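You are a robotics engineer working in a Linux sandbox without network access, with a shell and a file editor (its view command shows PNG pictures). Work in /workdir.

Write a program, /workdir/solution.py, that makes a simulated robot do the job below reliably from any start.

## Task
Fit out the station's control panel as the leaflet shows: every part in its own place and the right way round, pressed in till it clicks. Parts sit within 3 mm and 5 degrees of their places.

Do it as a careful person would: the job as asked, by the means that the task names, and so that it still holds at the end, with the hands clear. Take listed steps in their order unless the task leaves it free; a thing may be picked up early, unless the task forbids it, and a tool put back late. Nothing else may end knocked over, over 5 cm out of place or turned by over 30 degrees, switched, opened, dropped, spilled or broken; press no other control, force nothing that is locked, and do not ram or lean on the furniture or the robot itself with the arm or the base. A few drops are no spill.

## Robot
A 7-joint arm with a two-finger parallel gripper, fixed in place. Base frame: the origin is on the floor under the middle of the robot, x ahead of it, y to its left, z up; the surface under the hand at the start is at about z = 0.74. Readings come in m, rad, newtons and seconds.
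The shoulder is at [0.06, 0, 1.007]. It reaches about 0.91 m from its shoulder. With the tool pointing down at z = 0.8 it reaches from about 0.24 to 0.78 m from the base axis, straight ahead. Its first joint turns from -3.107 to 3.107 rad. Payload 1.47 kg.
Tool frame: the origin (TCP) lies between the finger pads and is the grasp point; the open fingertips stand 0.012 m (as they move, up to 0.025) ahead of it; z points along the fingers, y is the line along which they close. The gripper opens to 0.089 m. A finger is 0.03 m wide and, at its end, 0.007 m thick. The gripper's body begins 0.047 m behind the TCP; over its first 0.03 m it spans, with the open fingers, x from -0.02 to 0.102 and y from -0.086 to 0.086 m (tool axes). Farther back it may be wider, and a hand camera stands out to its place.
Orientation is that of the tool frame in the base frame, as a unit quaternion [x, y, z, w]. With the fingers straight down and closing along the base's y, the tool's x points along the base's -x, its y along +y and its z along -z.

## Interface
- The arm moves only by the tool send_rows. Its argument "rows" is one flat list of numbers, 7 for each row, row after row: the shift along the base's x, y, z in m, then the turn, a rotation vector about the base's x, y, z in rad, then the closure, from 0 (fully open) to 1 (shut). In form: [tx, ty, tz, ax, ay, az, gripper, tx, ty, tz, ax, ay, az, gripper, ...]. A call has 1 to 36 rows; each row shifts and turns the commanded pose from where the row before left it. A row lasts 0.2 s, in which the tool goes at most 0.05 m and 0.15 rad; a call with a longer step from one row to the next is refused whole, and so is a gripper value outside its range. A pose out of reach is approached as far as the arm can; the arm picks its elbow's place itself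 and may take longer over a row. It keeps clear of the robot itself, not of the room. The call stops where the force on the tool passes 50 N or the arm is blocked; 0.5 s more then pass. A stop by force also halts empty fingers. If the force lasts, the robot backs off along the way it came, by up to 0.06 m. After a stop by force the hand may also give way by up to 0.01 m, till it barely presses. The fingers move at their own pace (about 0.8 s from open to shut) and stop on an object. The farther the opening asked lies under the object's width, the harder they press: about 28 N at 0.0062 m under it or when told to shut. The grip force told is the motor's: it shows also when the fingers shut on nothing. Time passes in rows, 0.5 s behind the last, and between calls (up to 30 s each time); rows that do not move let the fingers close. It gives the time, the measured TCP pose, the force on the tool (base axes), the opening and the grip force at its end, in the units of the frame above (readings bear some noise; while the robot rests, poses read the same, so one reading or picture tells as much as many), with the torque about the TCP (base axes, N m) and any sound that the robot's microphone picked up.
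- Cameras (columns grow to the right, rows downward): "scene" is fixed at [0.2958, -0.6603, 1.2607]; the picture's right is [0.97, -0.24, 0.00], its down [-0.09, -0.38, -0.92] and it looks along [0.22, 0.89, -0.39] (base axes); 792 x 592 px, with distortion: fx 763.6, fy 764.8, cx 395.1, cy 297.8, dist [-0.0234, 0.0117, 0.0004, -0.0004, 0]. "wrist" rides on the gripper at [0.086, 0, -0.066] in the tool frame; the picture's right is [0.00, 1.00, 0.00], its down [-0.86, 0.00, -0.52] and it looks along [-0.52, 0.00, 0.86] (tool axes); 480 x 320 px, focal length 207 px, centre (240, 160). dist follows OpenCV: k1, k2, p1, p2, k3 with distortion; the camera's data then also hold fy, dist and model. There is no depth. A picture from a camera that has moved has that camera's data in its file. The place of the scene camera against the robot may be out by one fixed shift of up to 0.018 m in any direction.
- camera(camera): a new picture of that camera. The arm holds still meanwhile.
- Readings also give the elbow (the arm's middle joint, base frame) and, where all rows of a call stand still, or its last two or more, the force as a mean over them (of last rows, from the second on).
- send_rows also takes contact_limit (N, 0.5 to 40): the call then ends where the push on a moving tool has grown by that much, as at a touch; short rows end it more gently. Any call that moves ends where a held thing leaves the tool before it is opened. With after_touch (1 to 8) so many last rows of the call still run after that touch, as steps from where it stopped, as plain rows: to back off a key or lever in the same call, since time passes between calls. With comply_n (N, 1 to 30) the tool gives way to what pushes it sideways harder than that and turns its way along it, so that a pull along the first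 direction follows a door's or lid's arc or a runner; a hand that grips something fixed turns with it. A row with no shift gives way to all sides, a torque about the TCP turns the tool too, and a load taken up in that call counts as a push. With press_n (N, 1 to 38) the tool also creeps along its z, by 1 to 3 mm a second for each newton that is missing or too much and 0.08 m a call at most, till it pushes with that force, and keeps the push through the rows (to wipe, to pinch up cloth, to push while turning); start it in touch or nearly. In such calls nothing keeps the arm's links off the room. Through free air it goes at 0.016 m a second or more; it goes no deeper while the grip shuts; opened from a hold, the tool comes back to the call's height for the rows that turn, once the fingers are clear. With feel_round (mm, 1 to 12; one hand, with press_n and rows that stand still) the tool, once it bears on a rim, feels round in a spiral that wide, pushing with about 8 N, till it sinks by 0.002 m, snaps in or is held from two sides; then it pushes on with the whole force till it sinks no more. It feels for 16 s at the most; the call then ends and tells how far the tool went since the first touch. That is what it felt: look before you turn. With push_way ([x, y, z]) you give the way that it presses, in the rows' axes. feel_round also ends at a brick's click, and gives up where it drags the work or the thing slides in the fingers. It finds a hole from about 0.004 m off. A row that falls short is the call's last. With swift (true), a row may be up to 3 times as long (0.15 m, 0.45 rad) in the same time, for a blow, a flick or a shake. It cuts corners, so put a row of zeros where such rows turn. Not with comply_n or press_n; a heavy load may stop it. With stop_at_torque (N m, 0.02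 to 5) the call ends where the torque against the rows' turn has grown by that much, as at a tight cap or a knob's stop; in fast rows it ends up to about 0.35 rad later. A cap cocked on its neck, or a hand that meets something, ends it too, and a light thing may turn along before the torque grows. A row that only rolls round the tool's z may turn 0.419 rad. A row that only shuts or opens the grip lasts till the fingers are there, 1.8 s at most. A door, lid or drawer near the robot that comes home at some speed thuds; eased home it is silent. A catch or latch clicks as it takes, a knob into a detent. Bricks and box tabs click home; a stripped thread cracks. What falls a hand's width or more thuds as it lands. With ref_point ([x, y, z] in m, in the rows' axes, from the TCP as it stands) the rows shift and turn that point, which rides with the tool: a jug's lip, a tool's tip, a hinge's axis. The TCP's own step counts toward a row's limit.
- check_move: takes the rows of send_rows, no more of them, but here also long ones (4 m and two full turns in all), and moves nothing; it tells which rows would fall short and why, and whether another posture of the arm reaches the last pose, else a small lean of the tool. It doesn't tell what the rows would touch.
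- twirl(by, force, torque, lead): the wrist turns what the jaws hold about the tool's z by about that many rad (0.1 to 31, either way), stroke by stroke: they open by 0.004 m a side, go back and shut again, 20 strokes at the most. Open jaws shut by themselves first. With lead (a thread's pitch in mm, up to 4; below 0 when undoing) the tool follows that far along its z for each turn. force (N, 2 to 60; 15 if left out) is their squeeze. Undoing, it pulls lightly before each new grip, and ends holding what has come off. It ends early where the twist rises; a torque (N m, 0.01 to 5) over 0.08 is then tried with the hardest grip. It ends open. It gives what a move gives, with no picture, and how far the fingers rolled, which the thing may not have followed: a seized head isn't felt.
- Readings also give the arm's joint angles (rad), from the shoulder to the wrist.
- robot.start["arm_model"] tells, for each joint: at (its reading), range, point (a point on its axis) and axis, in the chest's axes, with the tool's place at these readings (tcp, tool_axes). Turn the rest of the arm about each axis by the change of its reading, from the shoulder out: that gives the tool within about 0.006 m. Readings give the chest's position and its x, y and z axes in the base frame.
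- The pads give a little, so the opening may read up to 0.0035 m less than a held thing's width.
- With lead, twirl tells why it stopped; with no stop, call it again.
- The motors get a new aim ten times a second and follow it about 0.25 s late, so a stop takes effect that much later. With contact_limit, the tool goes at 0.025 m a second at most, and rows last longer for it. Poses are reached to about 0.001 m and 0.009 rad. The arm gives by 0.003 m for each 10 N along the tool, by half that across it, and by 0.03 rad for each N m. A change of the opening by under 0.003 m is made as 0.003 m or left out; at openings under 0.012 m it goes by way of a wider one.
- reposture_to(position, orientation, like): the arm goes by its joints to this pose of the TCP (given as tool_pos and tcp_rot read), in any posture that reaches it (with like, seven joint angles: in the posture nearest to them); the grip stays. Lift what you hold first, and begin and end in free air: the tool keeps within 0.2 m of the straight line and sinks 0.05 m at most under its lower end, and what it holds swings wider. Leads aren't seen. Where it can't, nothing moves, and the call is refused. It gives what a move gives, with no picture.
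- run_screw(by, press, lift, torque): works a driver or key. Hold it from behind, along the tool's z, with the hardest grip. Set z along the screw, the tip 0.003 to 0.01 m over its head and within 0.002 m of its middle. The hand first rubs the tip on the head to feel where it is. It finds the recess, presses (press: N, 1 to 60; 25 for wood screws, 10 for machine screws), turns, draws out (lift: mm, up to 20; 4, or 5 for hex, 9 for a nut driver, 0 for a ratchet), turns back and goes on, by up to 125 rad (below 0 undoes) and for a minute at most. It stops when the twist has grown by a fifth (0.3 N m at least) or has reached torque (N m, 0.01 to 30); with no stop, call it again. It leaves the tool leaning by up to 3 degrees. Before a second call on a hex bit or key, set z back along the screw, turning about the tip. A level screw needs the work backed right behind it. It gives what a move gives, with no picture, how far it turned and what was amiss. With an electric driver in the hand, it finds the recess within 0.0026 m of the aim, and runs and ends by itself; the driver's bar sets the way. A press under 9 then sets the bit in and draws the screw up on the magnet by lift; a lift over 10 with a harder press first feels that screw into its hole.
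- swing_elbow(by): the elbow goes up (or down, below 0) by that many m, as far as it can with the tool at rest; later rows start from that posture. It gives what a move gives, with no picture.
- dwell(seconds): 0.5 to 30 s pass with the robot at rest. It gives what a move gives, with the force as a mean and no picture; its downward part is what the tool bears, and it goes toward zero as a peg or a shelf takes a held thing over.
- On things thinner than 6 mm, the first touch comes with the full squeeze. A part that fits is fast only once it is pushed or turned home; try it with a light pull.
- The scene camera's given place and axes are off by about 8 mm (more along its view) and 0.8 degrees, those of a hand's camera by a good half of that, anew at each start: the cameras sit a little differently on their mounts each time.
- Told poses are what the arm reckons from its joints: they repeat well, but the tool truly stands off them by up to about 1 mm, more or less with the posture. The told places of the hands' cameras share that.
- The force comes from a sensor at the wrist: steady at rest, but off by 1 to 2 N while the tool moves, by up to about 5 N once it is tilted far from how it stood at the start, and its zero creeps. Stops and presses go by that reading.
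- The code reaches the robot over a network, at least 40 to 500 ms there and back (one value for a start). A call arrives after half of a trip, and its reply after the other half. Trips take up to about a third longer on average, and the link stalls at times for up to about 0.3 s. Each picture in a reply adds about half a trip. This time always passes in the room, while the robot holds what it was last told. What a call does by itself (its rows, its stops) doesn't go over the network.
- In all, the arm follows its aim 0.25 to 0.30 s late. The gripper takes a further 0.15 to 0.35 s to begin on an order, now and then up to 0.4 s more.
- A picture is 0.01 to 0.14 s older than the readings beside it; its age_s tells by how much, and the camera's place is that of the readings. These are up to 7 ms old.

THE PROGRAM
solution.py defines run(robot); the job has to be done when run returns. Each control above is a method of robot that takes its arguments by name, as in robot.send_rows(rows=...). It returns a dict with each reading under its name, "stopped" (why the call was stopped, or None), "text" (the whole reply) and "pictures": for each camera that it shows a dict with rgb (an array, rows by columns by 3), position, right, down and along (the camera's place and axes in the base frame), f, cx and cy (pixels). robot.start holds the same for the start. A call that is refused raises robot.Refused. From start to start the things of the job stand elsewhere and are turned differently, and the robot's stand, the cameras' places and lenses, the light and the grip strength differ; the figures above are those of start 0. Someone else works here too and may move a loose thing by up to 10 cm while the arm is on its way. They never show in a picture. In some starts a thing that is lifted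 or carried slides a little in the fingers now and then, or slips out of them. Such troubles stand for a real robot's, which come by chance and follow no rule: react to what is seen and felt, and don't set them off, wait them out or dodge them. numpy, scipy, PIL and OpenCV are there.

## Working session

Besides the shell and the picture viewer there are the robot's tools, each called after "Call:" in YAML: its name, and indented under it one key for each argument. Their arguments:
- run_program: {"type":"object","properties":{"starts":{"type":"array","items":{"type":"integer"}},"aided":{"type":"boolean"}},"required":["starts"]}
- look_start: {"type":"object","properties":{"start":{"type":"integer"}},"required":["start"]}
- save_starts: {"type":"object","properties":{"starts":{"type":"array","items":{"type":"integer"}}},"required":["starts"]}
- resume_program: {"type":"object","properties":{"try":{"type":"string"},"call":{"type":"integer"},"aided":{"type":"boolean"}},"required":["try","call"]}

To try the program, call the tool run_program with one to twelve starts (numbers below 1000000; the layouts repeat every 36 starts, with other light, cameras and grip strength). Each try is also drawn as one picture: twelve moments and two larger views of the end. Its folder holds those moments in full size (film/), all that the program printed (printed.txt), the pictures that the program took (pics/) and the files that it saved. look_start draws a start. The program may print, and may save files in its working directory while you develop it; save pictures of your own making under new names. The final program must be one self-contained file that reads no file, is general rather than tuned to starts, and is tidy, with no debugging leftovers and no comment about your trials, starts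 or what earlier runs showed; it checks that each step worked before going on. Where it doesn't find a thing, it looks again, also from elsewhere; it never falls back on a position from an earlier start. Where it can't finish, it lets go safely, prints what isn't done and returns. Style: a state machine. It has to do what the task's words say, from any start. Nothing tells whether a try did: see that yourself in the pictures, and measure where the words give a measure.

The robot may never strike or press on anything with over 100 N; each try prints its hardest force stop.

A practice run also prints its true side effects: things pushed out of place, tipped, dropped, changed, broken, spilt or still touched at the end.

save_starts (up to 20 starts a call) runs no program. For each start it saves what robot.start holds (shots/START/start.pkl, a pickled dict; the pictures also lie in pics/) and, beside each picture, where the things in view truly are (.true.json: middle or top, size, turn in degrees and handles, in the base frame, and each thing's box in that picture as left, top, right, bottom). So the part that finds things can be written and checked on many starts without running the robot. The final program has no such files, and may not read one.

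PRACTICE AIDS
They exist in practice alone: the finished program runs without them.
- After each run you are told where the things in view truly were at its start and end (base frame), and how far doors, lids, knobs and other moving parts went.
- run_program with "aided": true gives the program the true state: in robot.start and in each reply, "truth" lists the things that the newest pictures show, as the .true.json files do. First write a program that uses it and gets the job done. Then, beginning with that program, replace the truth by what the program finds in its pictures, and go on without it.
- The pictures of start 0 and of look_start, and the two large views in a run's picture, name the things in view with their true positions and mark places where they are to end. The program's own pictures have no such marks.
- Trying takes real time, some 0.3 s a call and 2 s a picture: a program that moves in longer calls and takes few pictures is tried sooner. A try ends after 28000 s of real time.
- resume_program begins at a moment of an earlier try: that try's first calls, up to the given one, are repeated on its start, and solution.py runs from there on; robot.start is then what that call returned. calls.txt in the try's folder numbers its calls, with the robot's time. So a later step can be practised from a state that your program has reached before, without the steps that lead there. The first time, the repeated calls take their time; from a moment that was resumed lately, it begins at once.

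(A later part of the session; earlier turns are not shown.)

```bash
cd /workdir; ls; wc -l src/*; cat src/d_find.py
```

```text
dev
pics
runs
shots
solution.py
src
start0
tools_a.py
v
    70 src/a_head.py
   201 src/b_shapes.py
   263 src/c_vision.py
   257 src/d_find.py
   169 src/e_arm.py
   118 src/f_room.py
   293 src/g_scene.py
   243 src/h_plan.py
   412 src/i_job.py
  2026 total


# ---------------------------------------------------------------- finding things

LEVEL = (0.02, 0.02, 1e-6, 1e-6, 1e-6, 0.1)
MOUNT_OFFSETS = [(0, 0, z) for z in range(-21, 22, 7)] + list(itertools.product((-7, 7), repeat=3))


def match_panel(view, shape):
    """Match the panel's top view against a picture at every heading, then fit its edges."""
    cell, height = 0.005, 0.025
    x, y = np.meshgrid(np.arange(-0.17, 0.171, cell), np.arange(-0.12, 0.121, cell))
    reach, which, _ = shape.cast(UP * 5, np.c_[x.ravel(), y.ravel(), np.full(x.size, height - 5)])
    template = PALETTE[np.where(np.isfinite(reach), shape.colour[which], 0)].reshape(*x.shape, 3)
    template = cv2.GaussianBlur(template, (0, 0), 1.0)
    middle = view.onto(view.centre, BENCH_Z + height)
    x, y = np.meshgrid(*[np.arange(-0.55, 0.551, cell)] * 2)
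    grid = np.stack([x, y, 0 * x], -1)
    image, best = cv2.GaussianBlur(view.raw, (0, 0), 1.5), (-1.0, None)
    for yaw in np.radians(np.arange(0, 360, 3)):
        T = pose(turn(UP * yaw), middle)
        match = cv2.matchTemplate(sample(image, view.project(carry(T, grid))[0]), template, cv2.TM_CCOEFF_NORMED)
        _, score, _, (column, row) = cv2.minMaxLoc(match)
        if score > best[0]:
            at = grid[row + template.shape[0] // 2, column + template.shape[1] // 2]
            best = score, T @ pose(None, at - UP * height)
    T, _ = fit_edges([view], shape, best[1], LEVEL, (4, 3, 2, 1.5))
    return T, best[0]


def match_mount(views, shape, T, mount):
    """Fit the panel and the mount from several offsets of the camera, as parallel edges allow false fits."""
    fits = []
    for offset in MOUNT_OFFSETS:
        mount[:] = NOMINAL_MOUNT @ pose(None, np.multiply(offset, MM))
        S, _ = fit_edges(views[:1], shape, T, LEVEL, (4, 3, 2, 1.5))
        fits.append((*fit_mount(views, shape, S, mount, (8, 6, 5, 4, 3, 3)), mount.copy()))
    T, share, mount[:] = max(fits, key=lambda fit: fit[1])
    return T, share


def weigh(views, shape, T, shifts=np.zeros((1, 3)), n=16):
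    """The evidence for a shape at a pose, moved by each of the shifts, and how much of it is seen.

    Both are areas summed over the views, so their ratio runs from -PROOF to PROOF.
    """
    total, seen = np.zeros(len(shifts)), np.full(len(shifts), 1e-9)
    for view in views:
        points, colours, area = shape.seen_from(carry(inverse(T), view.camera[:3, 3]), n)
        if len(points):
            proof, shown = view.evidence(carry(T, points) + shifts[:, None], colours)
            total, seen = total + area * proof.mean(1), seen + area * shown.mean(1)
    return total, seen


def resting(shape, up, yaw, at):
    """The pose of a shape on the bench with its axis up pointing upward and its middle over at."""
    other = np.roll(np.abs(up), 1)
    R = turn(UP * yaw) @ np.array([other, np.cross(up, other), up])
    return pose(R, np.array([at[0], at[1], BENCH_Z + np.abs(up) @ shape.size / 2]) - R @ shape.middle)


def upper_side(T):
    """The shape's own axis that points most nearly upward."""
    k = np.argmax(np.abs(T[2, :3]))
    return np.eye(3)[k] * np.sign(T[2, k])


def spun(shape, T, rotvec):
    return nudged(T, np.r_[0, 0, 0, rotvec], carry(T, shape.middle))


def level_grid(reach, count):
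    line = np.linspace(-reach, reach, count)
    return np.array([(x, y, 0) for x in line for y in line])


def best_of(views, shape, poses, shifts, keep=1, n=16, by_pixels=False):
    """The poses, each at its best shift, that have the most evidence; by_pixels suits unknown heights."""
    found, eyes = [], np.array([view.camera[:3, 3] for view in views])
    for T in poses:
        total = weigh(views, shape, T, shifts, n)[0]
        if by_pixels:
            total /= np.square(carry(T, shape.middle) + shifts[:, None] - eyes).sum((1, 2))
        found.append((total.max(), shifted(T, shifts[total.argmax()])))
    return [T for _, T in sorted(found, key=lambda f: -f[0])[:keep]]


def climb(views, shape, T, reach, angle, rounds=3):
    """Slide and spin a thing on the bench to where its evidence peaks."""
    for k in range(rounds):
        poses = [spun(shape, T, UP * a * angle / 2 ** k) for a in (0, -1, 1)]
        T = best_of(views, shape, poses, level_grid(reach / 2 ** k, 5), n=26)[0]
    return T


def showing(views, point, count):
    """The views that show a point best."""
    merit = []
    for view in views:
        pixel, depth = view.project(point)
        clear = depth > 0.03 and view.shows(pixel, 8) and not view.blind[int(pixel[1]), int(pixel[0])]
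        merit.append(clear / np.linalg.norm(point - view.camera[:3, 3]))
    return [views[i] for i in np.argsort(merit)[::-1][:count] if merit[i] > 0]


def hints(views, colour, points, allowed, spread, count, witnesses=1):
    """Places among the allowed ones of a grid where the views show a colour that nothing known explains."""
    total, seen = np.zeros((2, np.count_nonzero(allowed)))
    for view in views:
        proof, shown = view.evidence(points[allowed], COLOUR_NAMES.index(colour))
        total, seen = total + np.maximum(proof, 0), seen + shown
    mean = np.zeros(allowed.shape)
    mean[allowed] = total / np.maximum(seen, witnesses)
    mean = ndimage.gaussian_filter(mean, spread, mode='constant')
    peaks = (mean == ndimage.maximum_filter(mean, 5)) & (mean > 0.4)
    return points[peaks][np.argsort(-mean[peaks])[:count]]


def match_leaflet(views, panel):
    """The pose of the leaflet, which leans behind the panel, or None.  Its foot is where paper borders on bench."""
    grid = np.moveaxis(np.mgrid[-0.55:0.55:0.004, -0.2:0.2:0.004, 0:1], 0, -1)[:, :, 0]
    foot, best = np.pad(np.ones((105, 5), np.float32), ((8, 8), (5, 0)), constant_values=-1), (-np.inf, None)
    for yaw in np.radians(np.arange(-40, 41, 1.5)):
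        T = panel @ pose(turn(UP * yaw), (0, 0.26, 0.005))
        paper = sum(view.evidence(carry(T, grid), COLOUR_NAMES.index('paper'))[0] for view in views)
        _, score, _, (column, row) = cv2.minMaxLoc(cv2.matchTemplate(np.float32(paper), foot, cv2.TM_CCORR))
        if score > best[0]:
            best = score, T @ pose(None, grid[row + 60, column + 5])
    sheet, slack = leaflet_shape(FILM, 297), (0.01, 0.01, 1e-5, 1e-5, 1e-5, 0.03)
    fits = [fit_edges(views, sheet, best[1] @ pose(turn(-EX * LEAFLET_LEAN), (x, y, 0)), slack, (8, 5, 3, 2))
            for x, y in itertools.product((0, -0.012, 0.012), repeat=2)]
    T, share = max(fits, key=lambda fit: fit[1])
    note('leaflet', best[0], share, (inverse(panel) @ T)[:3, 3], heading((inverse(panel) @ T)[:3, 0]))
    return T if share > 0.6 else None


ON_BENCH = (0.004, 0.004, 0.0003, 0.002, 0.002, 0.15)
ANYHOW = (0.002, 0.002, 0.002, 0.08, 0.08, 0.08)
ATTITUDES = Rotation.random(600, random_state=0).as_matrix()
HALF_TURNS = np.vstack([np.zeros(3), np.pi * np.eye(3)])


def judge(views, shape, T):
    """The mean evidence over what is seen of a shape, and the evidence for each view."""
    total, seen = weigh(views, shape, T, n=44)
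    return float(total[0] / seen[0]), float(total[0] / max(len(views), 1))


Fit = namedtuple('Fit', 'pose match share')
CLEAR_SHARE = 0.72


def fit_part(views, shape, T, blockers, slack):
    T, share = fit_edges(views, shape, T, slack, (4, 2.5, 1.5), blockers)
    return Fit(T, judge(views, shape, T)[0], share)


def settle(views, shape, T, blockers, slack=ON_BENCH):
    """Fit a thing each of the four ways round that fill the same box; in doubt, the given way wins."""
    fits = [fit_part(views, shape, spun(shape, T, T[:3, :3] @ half_turn), blockers, slack) for half_turn in HALF_TURNS]
    note('   ways', [round(f.share, 2) for f in fits]) if len(views) == 1 and max(f.share for f in fits[1:]) > fits[0].share else None
    return max(fits, key=lambda fit: fit.share + 0.1 * fit.match + 0.05 * (fit is fits[0])
               + 0.04 * (fit.pose[2, :3] @ T[2, :3] > 0))


def convincing(match, share):
    return (match > 1.0 and share > 0.4 and match + 2 * share > 2.3) or (match > 0.3 and share > CLEAR_SHARE)


def looks_dark(views, shape, T):
    """Whether the top of a resting thing is dark.  Its shaded sides can't tell grey from black."""
    points = carry(T, shape.middle) + level_grid(0.012, 5)
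    points[:, 2] = carry(T, shape.corners)[..., 2].max()
    return np.median([sample(view.image, view.project(points[None])[0]) for view in views]) < 80


def confirms(fit, T):
    """Whether a fit bears out an expected pose; that takes less than finding a thing anew."""
    distance, angle = gap_between(fit.pose, T)
    return distance < 0.004 and angle < 0.15 and fit.match > -0.7 and fit.share > 0.55


def recognise(views, shape, T, blockers):
    """Settle a thing; where the fit is doubtful, also try it slid about, and spun or rolled by quarter turns."""
    fits, level_axes = [settle(views, shape, T, blockers)], T[:3, :3].T[upper_side(T) == 0]
    for quarters in [UP * k for k in (0, 2, 1, 3)] + list(level_axes):
        if fits[-1].share > CLEAR_SHARE:
            break
        S = spun(shape, T, quarters * np.pi / 2)
        S = shifted(S, UP * (BENCH_Z - carry(S, shape.corners)[..., 2].min()))
        fits.append(settle(views, shape, climb(views, shape, S, 0.009, 0.15, rounds=4), blockers))
    return max(fits, key=lambda fit: fit.share + 0.15 * min(fit.match - fits[0].match, 0.5) + 0.08 * (fit is fits[0]))


def tumble(views, shape, middle, blockers):
    """Fit a thing that may lie at any height and tilt, with its middle near a point."""
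    cube, turns = np.indices((3, 3, 3)).reshape(3, -1).T - 1.0, np.vstack([np.zeros(3), np.eye(3), -np.eye(3)])

    def improved(T, rotvecs, reach):
        return best_of(views, shape, [spun(shape, T, r) for r in rotvecs], cube * reach, n=24, by_pixels=True)[0]

    poses, fits = [pose(R, middle - R @ shape.middle) for R in ATTITUDES], []
    for T in best_of(views, shape, poses, cube * 0.15 * shape.size.max(), keep=6, n=13, by_pixels=True):
        T = improved(T, HALF_TURNS @ T[:3, :3].T, 0.004)
        for scale in 1, 1, 1, 0.6, 0.4, 0.25:
            T = improved(T, turns * 0.17 * scale, 0.003 * scale)
        fits.append(fit_part(views, shape, T, blockers, ANYHOW))
    return settle(views, shape, max(fits, key=lambda fit: fit.share + 0.15 * fit.match).pose, blockers, ANYHOW)


def print_uppermost(views, shape, T):
    """A card's pose, turned end for end if the views show its print at the bottom end."""
    band = np.array([[(x, 0, z) for x in np.arange(-8, 8.1, 0.5)] for z in np.arange(4, 11, 0.5)]) * MM
    inks = np.zeros(2)
    for view, k in itertools.product(views, range(2)):
        points = carry(T, shape.middle + band * (1, -1)[k])
        if abs(unit(points[0, 0] - view.camera[:3, 3]) @ T[:3, 1]) > 0.4:
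            shade = sample(view.image, view.project(points)[0])[..., 0]
            inks[k] += np.percentile(shade, 75) - np.percentile(shade, 10)
    note('ink', inks)
    return spun(shape, T, T[:3, 1] * np.pi) if inks[1] > 1.3 * inks[0] else T


IN_HAND = (0.0003, 0.0002, 0.002, 0.005, 0.04, 0.005)


def find_slide(view, shape, held):
    """A held thing's new pose in the tool frame if the picture shows that it has slid, else None.

    The farther from the expected pose a fit starts, the more clearly it has to win.
    """
    T, closing = view.tool @ held, view.tool[:3, 1]
    level = unit(np.cross(closing, UP))
    axes = np.array([level, closing, np.cross(level, closing)]).T

    def fit(S):
        S, share = fit_edges([view], shape, S, IN_HAND, (4, 2.5, 1.5, 1.5), on_bench=False, axes=axes)
        return Fit(S, judge([view], shape, S)[0], share)

    def near(S, reach, angle, count, keep, n):
        poses = [spun(shape, S, closing * a) for a in np.linspace(-angle, angle, count)]
        return best_of([view], shape, poses, level_grid(reach, count) @ axes[:, [0, 2, 1]].T, keep, n, by_pixels=True)

    fits = [(fit(shifted(T, -UP * by)), bonus) for by, bonus in ((0, 0.28), (0.004, 0.18), (0.008, 0.18))]
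    if max(found.share for found, _ in fits) < 0.65:
        starts = [shifted(T, -UP * by) for by in np.arange(0.012, 0.55 * shape.size.max(), 0.004)]
        starts += [near(S, 0.003, 0.08, 5, 1, 30)[0] for S in near(T, 0.032, 1.1, 17, 6, 24)]
        fits += [(fit(S), 0) for S in starts]
    (S, _, share), _ = max(fits, key=lambda f: f[0].share + 0.1 * f[0].match + f[1])
    points = Outline(view, shape, S).points
    note('grip?', [round(f[0].share, 2) for f in fits]) if share < 0.48 else None
    if share < 0.48 or not len(points):
        return None
    moved = np.linalg.norm(view.project(carry(S, points))[0] - view.project(carry(T, points))[0], axis=1).mean()
    note('grip', moved, 1000 * (carry(S, shape.middle) - carry(T, shape.middle)) @ axes, np.degrees(turn_of(S[:3, :3] @ T[:3, :3].T) @ closing), [round(f[0].share, 2) for f in fits], 'SLID' * bool(moved > 2.2))
    return inverse(view.tool) @ S if moved > 2.2 else None
```

```bash
cd /workdir; cat dev/t84.py; cat dev/rp.py; cat dev/t66.py; cat dev/build.py
```

```text
from rp import *
import dv
real=dv.note; dv.note=lambda *a:None
run='036_start143'
job,M=replay(run,'032_start109'); s=job.scene; P=job.planner
upto(job,10); card=s.card; card.lose()
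dv.note=real
fp_=dv.fit_part; ims=[]
def spy(views,shape,T,blockers,slack):
    f=fp_(views,shape,T,blockers,slack)
    if slack is ANYHOW:
        print('   ',carry(f.pose,shape.middle),f.pose[2,:3],'%.2f %.2f w%.0f'%(f.share,f.match,1e6*judge(views,shape,f.pose)[1]),clearance(placed(card.solid,f.pose[None]),s.obstacles()))
    return f
dv.fit_part=spy
for calls in (418,420,427),(441,443,445):
    V=[s.prepare(load(M[c],job.hand.mount)) for c in calls]; card.pose=None
    s.locate(V,ALL_SIDES,np.array([0.436,0.192,0.74]))
    if card.pose is not None: ims.append(np.hstack([draw(w,[(card.shape,card.pose)],sc=6,crop=300) for w in V]))
if ims: cv2.imwrite('v/a.png',np.vstack(ims))
"""offline replay of a final run's first pictures"""
from dv import *
from fp import picmap
from t62 import light,upto
def load(f,mount):
    j=json.load(open(f[:-3]+'json')); j['rgb']=cv2.imread(f)[...,::-1]
    R=np.array([j['right'],j['down'],j['along']]).T; u,_,vt=np.linalg.svd(R)
    return View(j,pose(u@vt,j['position'])@inverse(NOMINAL_MOUNT),FULL_OPENING,mount)
def replay(run,like):
    st=next(records(like))[2]; job=Job(FakeRobot(st)); M=picmap(run); it=iter(M.values())
    job.travel=job.rise=lambda *a:None; job.hand.reposture=lambda *a:True
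    job.hand.picture=lambda:load(next(it),job.hand.mount)
    s=job.find_panel
    while s.__name__!='choose': s=s()
    return job,M
from rp import *
import dv
out=[]
def note(*a):
    if a[0] in('leaflet','calibrate','survey'): out.append(' '.join(str(np.round(x,3)) if not isinstance(x,str) else x for x in a))
dv.note=note
for run in sys.argv[1:]:
    out.clear(); t=time.time()
    try: job,M=replay(run,'032_start109')
    except Exception as e: print(run,'ERR',repr(e)); continue
    print(run,out,round(time.time()-t))
"""build.py dev [stop] | resume RUN CALL [STATE] [stop] | final"""
import sys,glob,re,pickle,base64
src=''.join(open(f).read() for f in sorted(glob.glob('/workdir/src/*.py')))
def records(run):
    f=open(f"/workdir/runs/{run}/log.pkl",'rb')
    while True:
        try: yield pickle.load(f)
        except Exception: return
if __name__=='__main__':
    mode=sys.argv[1]
    if mode=='final':
        src=re.sub(r'(?m)^ *(note|mark)\(.*\n','',src).replace(' as trouble:',':')
    else:
        first,res,stop=0,None,0
        if mode=='resume':
            R=list(records(sys.argv[2])); first=int(sys.argv[3])
            st=[r for r in R if r[0]=='state' and r[1]==first and (len(sys.argv)<5 or sys.argv[4] in('-',r[2]))][0]
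            res=base64.b64encode(pickle.dumps(dict(st[3],state=st[2],start=R[0][2]))).decode()
            if len(sys.argv)>5: stop=int(sys.argv[5])
        elif len(sys.argv)>2: stop=int(sys.argv[2])
        import os; drops={int(a[:-1]):a[-1] for a in os.environ.get('DROPS','').split()}
        src+=f'\n_DROPS={drops}; _CHANCE={os.environ.get("CHANCE",1)}; _SEED={os.environ.get("SEED",0)}; _FIRST={first}; _STOP={stop}; _RESUME={res!r}\n'+open('/workdir/dev/wrap.py').read()
    compile(src,'s','exec'); open('/workdir/solution.py','w').write(src)
```

```bash
cd /workdir; cat src/f_room.py src/g_scene.py
```

```text
# ---------------------------------------------------------------- room to move
# A solid is an oriented box, held as five rows: its three axes, its centre and its half sizes.

AMPLE = 0.02
LYING_HEIGHT = 0.04
LIFTS = np.arange(0, 0.25, 0.01)


def solids(lo, hi):
    lo, hi = np.atleast_2d(lo), np.atleast_2d(hi)
    return np.concatenate([np.tile(np.eye(3), (len(lo), 1, 1)), (lo + hi)[:, None] / 2, (hi - lo)[:, None] / 2], 1)


def placed(boxes, T):
    """The solids at one pose, or at each of several."""
    out = np.tile(boxes, T.shape[:-2] + (1, 1, 1))
    out[..., :4, :] = boxes[:, :4] @ np.swapaxes(T[..., None, :3, :3], -1, -2)
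    out[..., 3, :] += T[..., None, :3, 3]
    return out


def extent(boxes):
    """Half sizes along the base's axes."""
    return np.sum(np.abs(boxes[..., :3, :]) * boxes[..., 4, :, None], -2)


def lowest(boxes):
    return (boxes[..., 3, 2] - extent(boxes)[..., 2]).min(-1)


def clearance(moving, fixed):
    """For each set of moving solids, the least gap to the fixed ones, counted up to AMPLE."""
    near, reach, span = True, extent(moving), extent(fixed)
    for k in range(3):
        near = near & (np.abs(moving[:, :, 3, k, None] - fixed[:, 3, k]) < reach[..., k, None] + span[:, k] + AMPLE)
    which, i, j = np.nonzero(near)
    a, b = moving[which, i], fixed[j]
    crossed = unit(np.cross(a[:, :3, None], b[:, None, :3]).reshape(-1, 9, 3))
    lines = np.concatenate([a[:, :3], b[:, :3], crossed], 1).transpose(0, 2, 1)
    gaps = np.abs((a[:, 3:4] - b[:, 3:4]) @ lines) - sum(c[:, 4:] @ np.abs(c[:, :3] @ lines) for c in (a, b))
    out = np.full(len(moving), AMPLE)
    np.minimum.at(out, which, np.where(np.abs(lines).sum(1) > 0.5, gaps[:, 0], -1).max(1))
    return out


def hand_solids(*openings):
    """The hand with its fingers at each of the openings; the housing has a margin round it."""
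    boxes = sum(map(finger_boxes, openings), grown(body_boxes(), 3))
    return solids(*(np.array([b[k] for b in boxes]) * MM for k in (0, 1)))


def with_arm(arm, postures, boxes):
    """The hand's solids at each posture, together with cubes round the wrist and forearm."""
    tools, points, _ = arm.forward(postures)
    cubes = placed(solids(*np.multiply.outer([-1, 1], np.outer([0.06, 0.055, 0.045, 0.045], np.ones(3)))), tools)
    elbow, wrist = points[:, 3], points[:, 4]
    cubes[:, :, 3] = np.stack([tools[:, :3, 3] - 0.24 * tools[:, :3, 2], wrist,
                               (2 * wrist + elbow) / 3, (wrist + 2 * elbow) / 3], 1)
    return np.concatenate([placed(boxes, tools), cubes], 1)


def cheapest_way(costs):
    """One column for each row of a table, moving by one column at most, with the least sum; or None."""
    totals = [costs[0]]
    for row in costs[1:]:
        totals.append(row + np.minimum(totals[-1], ndimage.minimum_filter1d(totals[-1], 3) + 0.005))
    way = [np.argmin(totals[-1])]
    for total in totals[-2::-1]:
        change = np.abs(np.arange(len(total)) - way[-1])
        way.append(np.argmin(np.where(change > 1, np.inf, total + 0.005 * change)))
    return way[::-1] if np.isfinite(totals[-1].min()) else None


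def low_route(arm, start, goal, boxes, fixed):
    """Legs that carry a thing straight and low over whatever lies in its way, or None."""
    first, last = arm.solve([start, goal])[0]
    count = 3 + int(max(np.abs(last - first).max() / 0.05, gap_between(start, goal)[0] / 0.012))
    sweep = arm.forward(np.linspace(first, last, count))[0]
    line, heights = np.linspace(start[:3, 3], goal[:3, 3], count), min(start[2, 3], goal[2, 3]) + LIFTS
    for straightness in 1, 0.75, 0.5:
        tools = np.repeat(shifted(sweep, straightness * (line - sweep[:, :3, 3]))[:, None], len(heights), 1)
        tools[..., 2, 3] = heights
        postures, reached = arm.solve(tools.reshape(-1, 4, 4))
        swept = with_arm(arm, postures, boxes)
        gaps = np.minimum(clearance(swept, fixed), lowest(swept) - BENCH_Z - 0.006)
        danger = np.where(reached & (gaps > 0.004), 30 * np.maximum(0.75 * AMPLE - gaps, 0), np.inf).reshape(count, -1)
        costs = ndimage.maximum_filter1d(danger, 5, axis=0) + LIFTS
        costs[0, heights < start[2, 3] - 0.005] = costs[-1, heights < goal[2, 3] - 0.005] = np.inf
        way = cheapest_way(costs)
        if way:
            chain = list(tools[np.arange(count), way])
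            return [(chain[:1], 0.035)] * bool(way[0]) + [(chain[1:], 0.035), ([goal], 0.035)]
    return None


def high_route(arm, start, goal, boxes, fixed):
    """Legs from one tool pose to another that sweep over the bench at a height that keeps clear, or None."""
    ends = np.array([start, goal])
    first, last = arm.solve(ends)[0]
    for level, radius in ((0, 1), (0.13, 1), (0.17, 1), (0.21, 1), (0.27, 1), (0.27, 0.5), (0.36, 1), (0.36, 0.42)):
        raised = ends.copy()
        raised[:, 2, 3] = np.maximum(ends[:, 2, 3], BENCH_Z + level)
        out = raised[:, :2, 3] - arm.shoulder[:2]
        raised[:, :2, 3] -= unit(out) * np.maximum(np.linalg.norm(out, axis=1, keepdims=True) - radius, 0)
        corners = [first, *arm.solve(raised)[0], last]
        legs = [np.linspace(a, b, 2 + int(np.abs(b - a).max() / 0.04))
                for a, b in zip(corners, corners[1:]) if np.abs(b - a).max() > 1e-3] or [np.array([first, last])]
        swept = with_arm(arm, np.vstack(legs), boxes)
        gaps = np.minimum(clearance(swept, fixed), lowest(swept) - BENCH_Z - LYING_HEIGHT)
        from_ends = np.arange(len(gaps)) * 0.002
        needed = np.minimum(0.75 * AMPLE, np.minimum(gaps[0] + from_ends, gaps[-1] + from_ends[::-1]) - 2.5 * MM)
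        if np.all(gaps >= needed):
            legs = [list(arm.forward(leg[1:])[0]) for leg in legs]
            legs[-1][-1] = goal
            return [(leg, 0.047) for leg in legs]
    return None


# ---------------------------------------------------------------- the scene

class Part:
    """A part: its seat on the panel or on its host (mm), and how deep it plugs in there.

    A loose part's lie is 'flat' on the bench, 'perched' on or against something, or 'stowed' in its holder.
    """

    def __init__(self, name, colour, shape, seat, depth, host=None):
        self.name, self.colour, self.shape, self.host = name, colour, shape, host
        self.seat, self.depth = pose(None, np.array(seat) * MM), depth * MM
        self.solid = solids(*shape.bounds)
        self.pose = self.last_seen = self.former_pose = None
        self.lie, self.fitted, self.given_up = 'flat', False, False
        self.setbacks = self.misses = self.alarms = 0

    @property
    def middle(self):
        return carry(self.pose, self.shape.middle)

    @property
    def slack(self):
        return ANYHOW if self.lie == 'perched' else ON_BENCH

    def lose(self):
        self.last_seen, self.former_pose, self.pose = self.middle, self.pose, None

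    def give_up(self):
        """Leave the part alone from now on; its last known place stays one to keep clear of."""
        self.given_up = True
        if self.pose is None:
            self.pose = self.former_pose


def leaflet_parts():
    """The parts in the order of the leaflet's steps."""
    modules = [Part(name + ' module', colour, module_shape(width, top, colour, crown), (x, RACK_Y, BAY_FLOOR), 8)
               for (x, width), (name, colour, top, crown) in zip(BAYS, (
                   ('power', 'grey', 56, 'socket'), ('processor', 'coal', 56, 'slot'),
                   ('input', 'green', 56, 'socket'), ('output', 'red', 56, 'socket'),
                   ('analogue', 'blue', 56, 'socket'), ('end', 'white', 36, None)))]
    terminals = [Part(f'terminal block of the {host.name}', colour, terminal_shape(colour), (0, CROWN_Y, 56), 6, host)
                 for host, colour in zip(modules[:1] + modules[2:5], ('amber', 'green', 'red', 'blue'))]
    card = Part('memory card', 'yellow', card_shape(), (0, CROWN_Y, 56), 10.5, modules[1])
    relays = [Part(f'relay {k + 1}', 'orange', relay_shape(), (x, RAIL_Y, RELAY_TOP - 7), 7)
              for k, x in enumerate(RELAY_X)]
    fuses = [Part(colour + ' fuse carrier', colour, fuse_shape(colour), (x, RAIL_Y, FUSE_FLOOR), 7)
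             for x, colour in zip(FUSE_X, ('purple', 'yellow', 'white'))]
    return modules + terminals + [card] + relays + fuses, card


class Scene:
    """What is known of the bench and the things on it."""

    CELL = 0.006

    def __init__(self, shoulder):
        self.parts, self.card = leaflet_parts()
        self.panel_shape, self.holder_shape = panel_shape(), holder_shape(False)
        self.leaflet_block = leaflet_shape(170, 300)
        self.panel = self.leaflet = self.holder = self.bench = None
        self.gain, self.shunned = np.ones(3), []
        self.shoulder = shoulder * (1, 1, 0) + UP * BENCH_Z
        x, y = np.meshgrid(np.arange(-0.4, 0.95, self.CELL), np.arange(-0.95, 0.95, self.CELL), indexing='ij')
        self.grid = self.shoulder + np.stack([x, y, 0 * x], -1)

    @property
    def loose(self):
        return [part for part in self.parts if not part.fitted and not part.given_up]

    @property
    def lost(self):
        return [part for part in self.loose if part.pose is None]

    def seat_of(self, part, panel=None):
        panel = self.panel if panel is None else panel
        return (self.seat_of(part.host, panel) if part.host else panel) @ part.seat

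    def things(self, *without):
        out = [(self.panel_shape, self.panel), (self.holder_shape, self.holder)]
        out += [(part.shape, part.pose) for part in self.parts if part not in without]
        return [(shape, T) for shape, T in out if T is not None]

    def obstacles(self, *without):
        out = [solids(self.shoulder - (0.07, 0.07, 0), self.shoulder + (0.07, 0.07, 0.33))]
        for shape, T in (self.panel_shape, self.panel), (self.holder_shape, self.holder):
            if T is not None:
                out.append(placed(solids(shape.lo[shape.bulky] * (1, 1, 0), shape.hi[shape.bulky]), T))
        if self.leaflet is None:
            out.append(placed(solids((-0.45, 0.2, 0), (0.45, 0.6, 0.27)), self.panel))
        else:
            out.append(placed(solids(*self.leaflet_block.bounds), self.leaflet))
        out += [placed(part.solid, part.pose) for part in self.parts if part not in without and part.pose is not None]
        return np.vstack(out)

    def assembly(self, part):
        """The panel with what is fitted to it, with the edges round a part's seat only."""
        boxes = list(self.panel_shape.boxes)
        for other in self.parts:
            if other.fitted:
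                boxes += moved_boxes(other.shape.boxes, self.seat_of(other, np.eye(4))[:3, 3] / MM)
        return Shape(boxes).keep_edges_near(self.seat_of(part, np.eye(4))[:3, 3], 0.065)

    def height_round(self, part):
        """How far the things round a part's seat stand above that seat."""
        seat, boxes = self.seat_of(part), self.obstacles(part)
        column = placed(solids(part.shape.bounds[0], part.shape.bounds[1] + UP * 0.2), seat)
        near = clearance(boxes[:, None], column) < 0.012
        return (boxes[near, 3, 2] + extent(boxes[near])[:, 2]).max() - seat[2, 3]

    def expect(self, views, *without):
        for view in views:
            view.expect(self.things(*without))

    def margin_on_bench(self, points):
        """How far inside the bench's edge the points lie."""
        inward = unit(np.roll(self.bench, -1, 0) - self.bench)[:, ::-1] * (-1, 1)
        return (points[..., :2] @ inward.T - np.sum(self.bench * inward, 1)).min(-1)

    def prepare(self, view):
        """Mask what a view can't show of the bench, and balance its colours by the bench."""
        blind = np.zeros((view.height, view.width), np.uint8)
        for outline, _, _ in view.silhouettes(*view.hand):
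            cv2.fillConvexPoly(blind, outline, 1)
        if self.leaflet is not None:
            eye, rays = view.camera[:3, 3], view.rays(view.pixels.reshape(-1, 2))
            reach = self.leaflet_block.cast(carry(inverse(self.leaflet), eye), rays @ self.leaflet[:3, :3])[0]
            blind |= (np.isfinite(reach) & (eye[2] + np.minimum(reach, 9) * rays[:, 2] > BENCH_Z)).reshape(blind.shape)
        view.blind = ndimage.binary_dilation(blind, iterations=2)
        ground = view.onto(view.pixels, BENCH_Z)
        if self.bench is None:
            x, y, _ = carry(inverse(self.panel), ground).transpose(2, 0, 1)
            sure, view.bare = (np.abs(x) < 0.5) & (np.abs(y + 0.03) < 0.14), np.zeros_like(blind)
        else:
            inside = self.margin_on_bench(ground)
            sure, view.bare = inside > 0.01, np.uint8(inside < 0) * np.uint8(COLOUR_NAMES.index('floor'))
        view.expect(self.things())
        sure &= (view.top == 0) & ~view.blind
        if sure.sum() > 4000:
            self.gain = PALETTE[0] / np.median(view.raw[sure], 0)
        view.balance(self.gain)
        return view

    def map_bench(self, views):
        """The bench's outline: the rectangle round the bench-coloured ground that adjoins the panel."""
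        votes = np.zeros(self.grid.shape[:2])
        for view in views:
            pixels, depth = view.project(self.grid)
            plain = (COLOUR_TABLE[0, view.code] > BEST_COLOUR[view.code] - 0.5) & (view.image.mean(2) > 75)
            verdict = np.where(view.blind, 0, np.where(plain, 1, -0.5)).astype(np.float32)
            votes += sample(verdict, pixels) * view.shows(pixels) * (depth > 0.02)
        labels, _ = ndimage.label(ndimage.binary_opening(votes > 0, iterations=5))
        close = np.linalg.norm(self.grid - self.panel[:3, 3], axis=2) < 0.25
        chosen = np.flatnonzero(np.bincount(labels[close])[1:] > 60) + 1
        points = self.grid[np.isin(labels, chosen)][:, :2].astype(np.float32)
        self.bench = cv2.convexHull(cv2.boxPoints(cv2.minAreaRect(points)))[:, 0].astype(float)

    def review(self, views, *without):
        """Forget the places of loose parts which these views show not to be there."""
        for part in self.loose:
            if part.pose is None or part in without or part.alarms > 3:
                continue
            near = [view for view in showing(views, part.middle, 4)
                    if np.linalg.norm(view.camera[:3, 3] - part.middle) < 0.4]
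            if near:
                self.expect(near, part)
                total, seen = weigh(near, part.shape, part.pose, n=30)
                doubtful = seen[0] > 0.5 * part.shape.size.prod() / part.shape.size.max() and total[0] < -1.4 * seen[0]
                if doubtful and fit_part(near, part.shape, part.pose, self.things(part), part.slack).share < 0.6:
                    note('missing', part.name, total[0] / seen[0])
                    part.alarms += 1
                    part.lose()

    def refit(self, views, part):
        """Measure a loose part anew.  Tells whether it is still there."""
        self.expect(views, part)
        blockers = self.things(part)
        if part.lie == 'stowed':
            shape, on_holder = holder_shape(True), pose(None, UP * CARD_FLOOR * MM)
            self.holder, share = fit_edges(views, shape, self.holder, ON_BENCH, (4, 2.5, 1.5), blockers[:1])
            fit = Fit(self.holder @ on_holder, judge(views, part.shape, self.holder @ on_holder)[0], share)
        elif part.lie == 'perched':
            fit = settle(views, part.shape, part.pose, blockers, ANYHOW)
        else:
            fit = recognise(views, part.shape, part.pose, blockers)
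        note('refit', part.name, part.lie, gap_between(fit.pose, part.pose), upper_side(fit.pose), fit.match, fit.share)
        if convincing(fit.match, fit.share) or confirms(fit, part.pose):
            self.record(views, part, fit.pose, part.lie)
        else:
            part.lose()
        return part.pose is not None

    def record(self, views, part, T, lie):
        if part is self.card and lie != 'stowed':
            T = print_uppermost(showing(views, carry(T, part.shape.middle), 3), part.shape, T)
        part.pose, part.lie = T, lie

    def hunt(self, views, shape, colour, sides):
        """Resting poses of a shape that explain what the known things leave unexplained, the best first."""
        self.expect(views)
        fixed, own = self.obstacles(), solids(*shape.bounds)
        points = self.grid + UP * 0.7 * shape.size.min()
        on_panel = np.all(np.abs(carry(inverse(self.panel), points)[..., :2]) < self.panel_shape.size[:2] / 2, -1)
        allowed = ~on_panel & (self.margin_on_bench(points) > -0.012)
        shifts, found = level_grid(0.3 * shape.size.max(), 7), []
        for seed in hints(views, colour, points, allowed, shape.size.min() / 4 / self.CELL, 6):
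            near = showing(views, seed, 3)
            poses = [resting(shape, up, yaw, seed) for up in sides for yaw in np.radians(np.arange(0, 360, 18))]
            for T in best_of(near, shape, poses, shifts, keep=len(sides) + 1, n=12):
                T = climb(near, shape, T, 0.003, 0.15)
                match, weight = judge(near, shape, T)
                if (match > 1.0 and self.margin_on_bench(carry(T, shape.middle)) > -0.005
                        and clearance(placed(own, T[None]), fixed)[0] > -0.005):
                    found.append((weight, T))
        return [T for _, T in sorted(found, key=lambda f: -f[0])]

    def find_flat(self, views, part, sides):
        """The best convincing fit of a part that rests on the bench with one of these sides up, or None."""
        fits = []
        for T in self.hunt(views, part.shape, part.colour, sides)[:len(sides) + 6]:
            near = showing(views, carry(T, part.shape.middle), 4)
            if near and not any(fit.share > CLEAR_SHARE for fit in fits):
                fit = recognise(near, part.shape, T, self.things())
                note('flat?', part.name, fit.pose[:3, 3], upper_side(fit.pose), fit.match, fit.share)
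                gap = clearance(placed(part.solid, fit.pose[None]), self.obstacles())[0]
                mistaken = part.colour == ('grey' if looks_dark(near, part.shape, fit.pose) else 'coal')
                fits += [fit] * bool(convincing(fit.match, fit.share) and gap > -0.004 and not mistaken)
        return max(fits, key=lambda fit: fit.share + 0.1 * (fit is fits[0]), default=None)

    def heights(self, points):
        """How high the known things stand over these points of the bench."""
        eye, out = points.mean((0, 1)) + UP * 50, np.zeros(points.shape[:2])
        for shape, T in self.things():
            reach = shape.cast(carry(inverse(T), eye), (points - eye).reshape(-1, 3) @ T[:3, :3])[0]
            out = np.maximum(out, 50 * (1 - reach.reshape(out.shape)))
        return out

    def find_perched(self, views, part, spot):
        """The best convincing fit of a part that lies on or against something near a spot, or None."""
        shape, fixed, fits = part.shape, self.obstacles(), []
        space = np.moveaxis(np.mgrid[-0.2:0.2:self.CELL, -0.2:0.2:self.CELL, 0:0.18:self.CELL], 0, -1)
        under, z = self.heights(spot + space[:, :, 0]), space[..., 2]
        round_about = ndimage.maximum_filter(under, 1 + int(shape.size.max() / self.CELL))
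        allowed = (z > under[..., None] - self.CELL / 2) & (z < round_about[..., None] + shape.size.max())
        allowed &= self.margin_on_bench(spot + space[:, :, :1]) > 0
        self.expect(views)
        spread = np.median(shape.size) / 4 / self.CELL
        for seed in hints(views, part.colour, spot + space, allowed, spread, 3, witnesses=2):
            near = showing(views, seed, 4)
            if len(near) > 1 and not any(fit.share > CLEAR_SHARE for fit in fits):
                fit = tumble(near, shape, seed, self.things())
                own = placed(solids(shape.lo[shape.bulky], shape.hi[shape.bulky]), fit.pose)
                support = min(clearance(own[None], fixed)[0], lowest(own) - BENCH_Z)
                note('perched?', part.name, seed, carry(fit.pose, shape.middle), fit.pose[2, :3], fit.match, fit.share, support)
                fits += [fit] * bool(convincing(fit.match, fit.share) and -0.005 < support < 0.007)
        return max(fits, key=lambda fit: fit.share, default=None)

    def locate(self, views, sides, spot=None):
        """Look for the lost parts, the large ones first: with these sides up, or lying anyhow round a spot."""
        for part in sorted(self.lost, key=lambda part: -part.shape.size.max()):
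            if part is self.card and (self.find_in_holder(views) or self.holder is None):
                continue
            flat = self.find_flat(views, part, sides)
            if flat:
                may_lean = clearance(placed(part.solid, flat.pose[None]), self.obstacles())[0] < 0.01
                doubtful = flat.share < CLEAR_SHARE or may_lean
                spot_for_it = flat.pose[:3, 3] * (1, 1, 0) + UP * BENCH_Z
            else:
                doubtful, spot_for_it = part.last_seen is not None or part is self.loose[0], spot
            perched = spot is not None and doubtful and self.find_perched(views, part, spot_for_it)
            if perched and (not flat or perched.share > flat.share + 0.12):
                self.record(views, part, perched.pose, 'perched')
            elif flat:
                self.record(views, part, flat.pose, 'flat')

    def find_in_holder(self, views):
        """Look for the card in its holder, and tell whether it is there."""
        shape, known, self.holder = holder_shape(True), self.holder, None
        for T in self.hunt(views, shape, self.card.colour, (UP,)) if known is None else [known]:
            near = showing(views, T[:3, 3], 4)
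            self.expect(near)
            T, share = fit_edges(near, shape, T, ON_BENCH, (3, 2, 1.5), self.things())
            if T[:3, 0] @ self.panel[:3, 0] < 0:
                T = T @ pose(turn(UP * np.pi))
            card = T @ pose(None, UP * CARD_FLOOR * MM)
            note('holder', T[:3, 3], share, judge(near, shape, T), judge(near, self.card.shape, card))
            if convincing(min(judge(near, shape, T)[0], judge(near, self.card.shape, card)[0]), share):
                known, self.card.pose, self.card.lie = T, card, 'stowed'
                break
        self.holder = known
        return self.card.pose is not None
```

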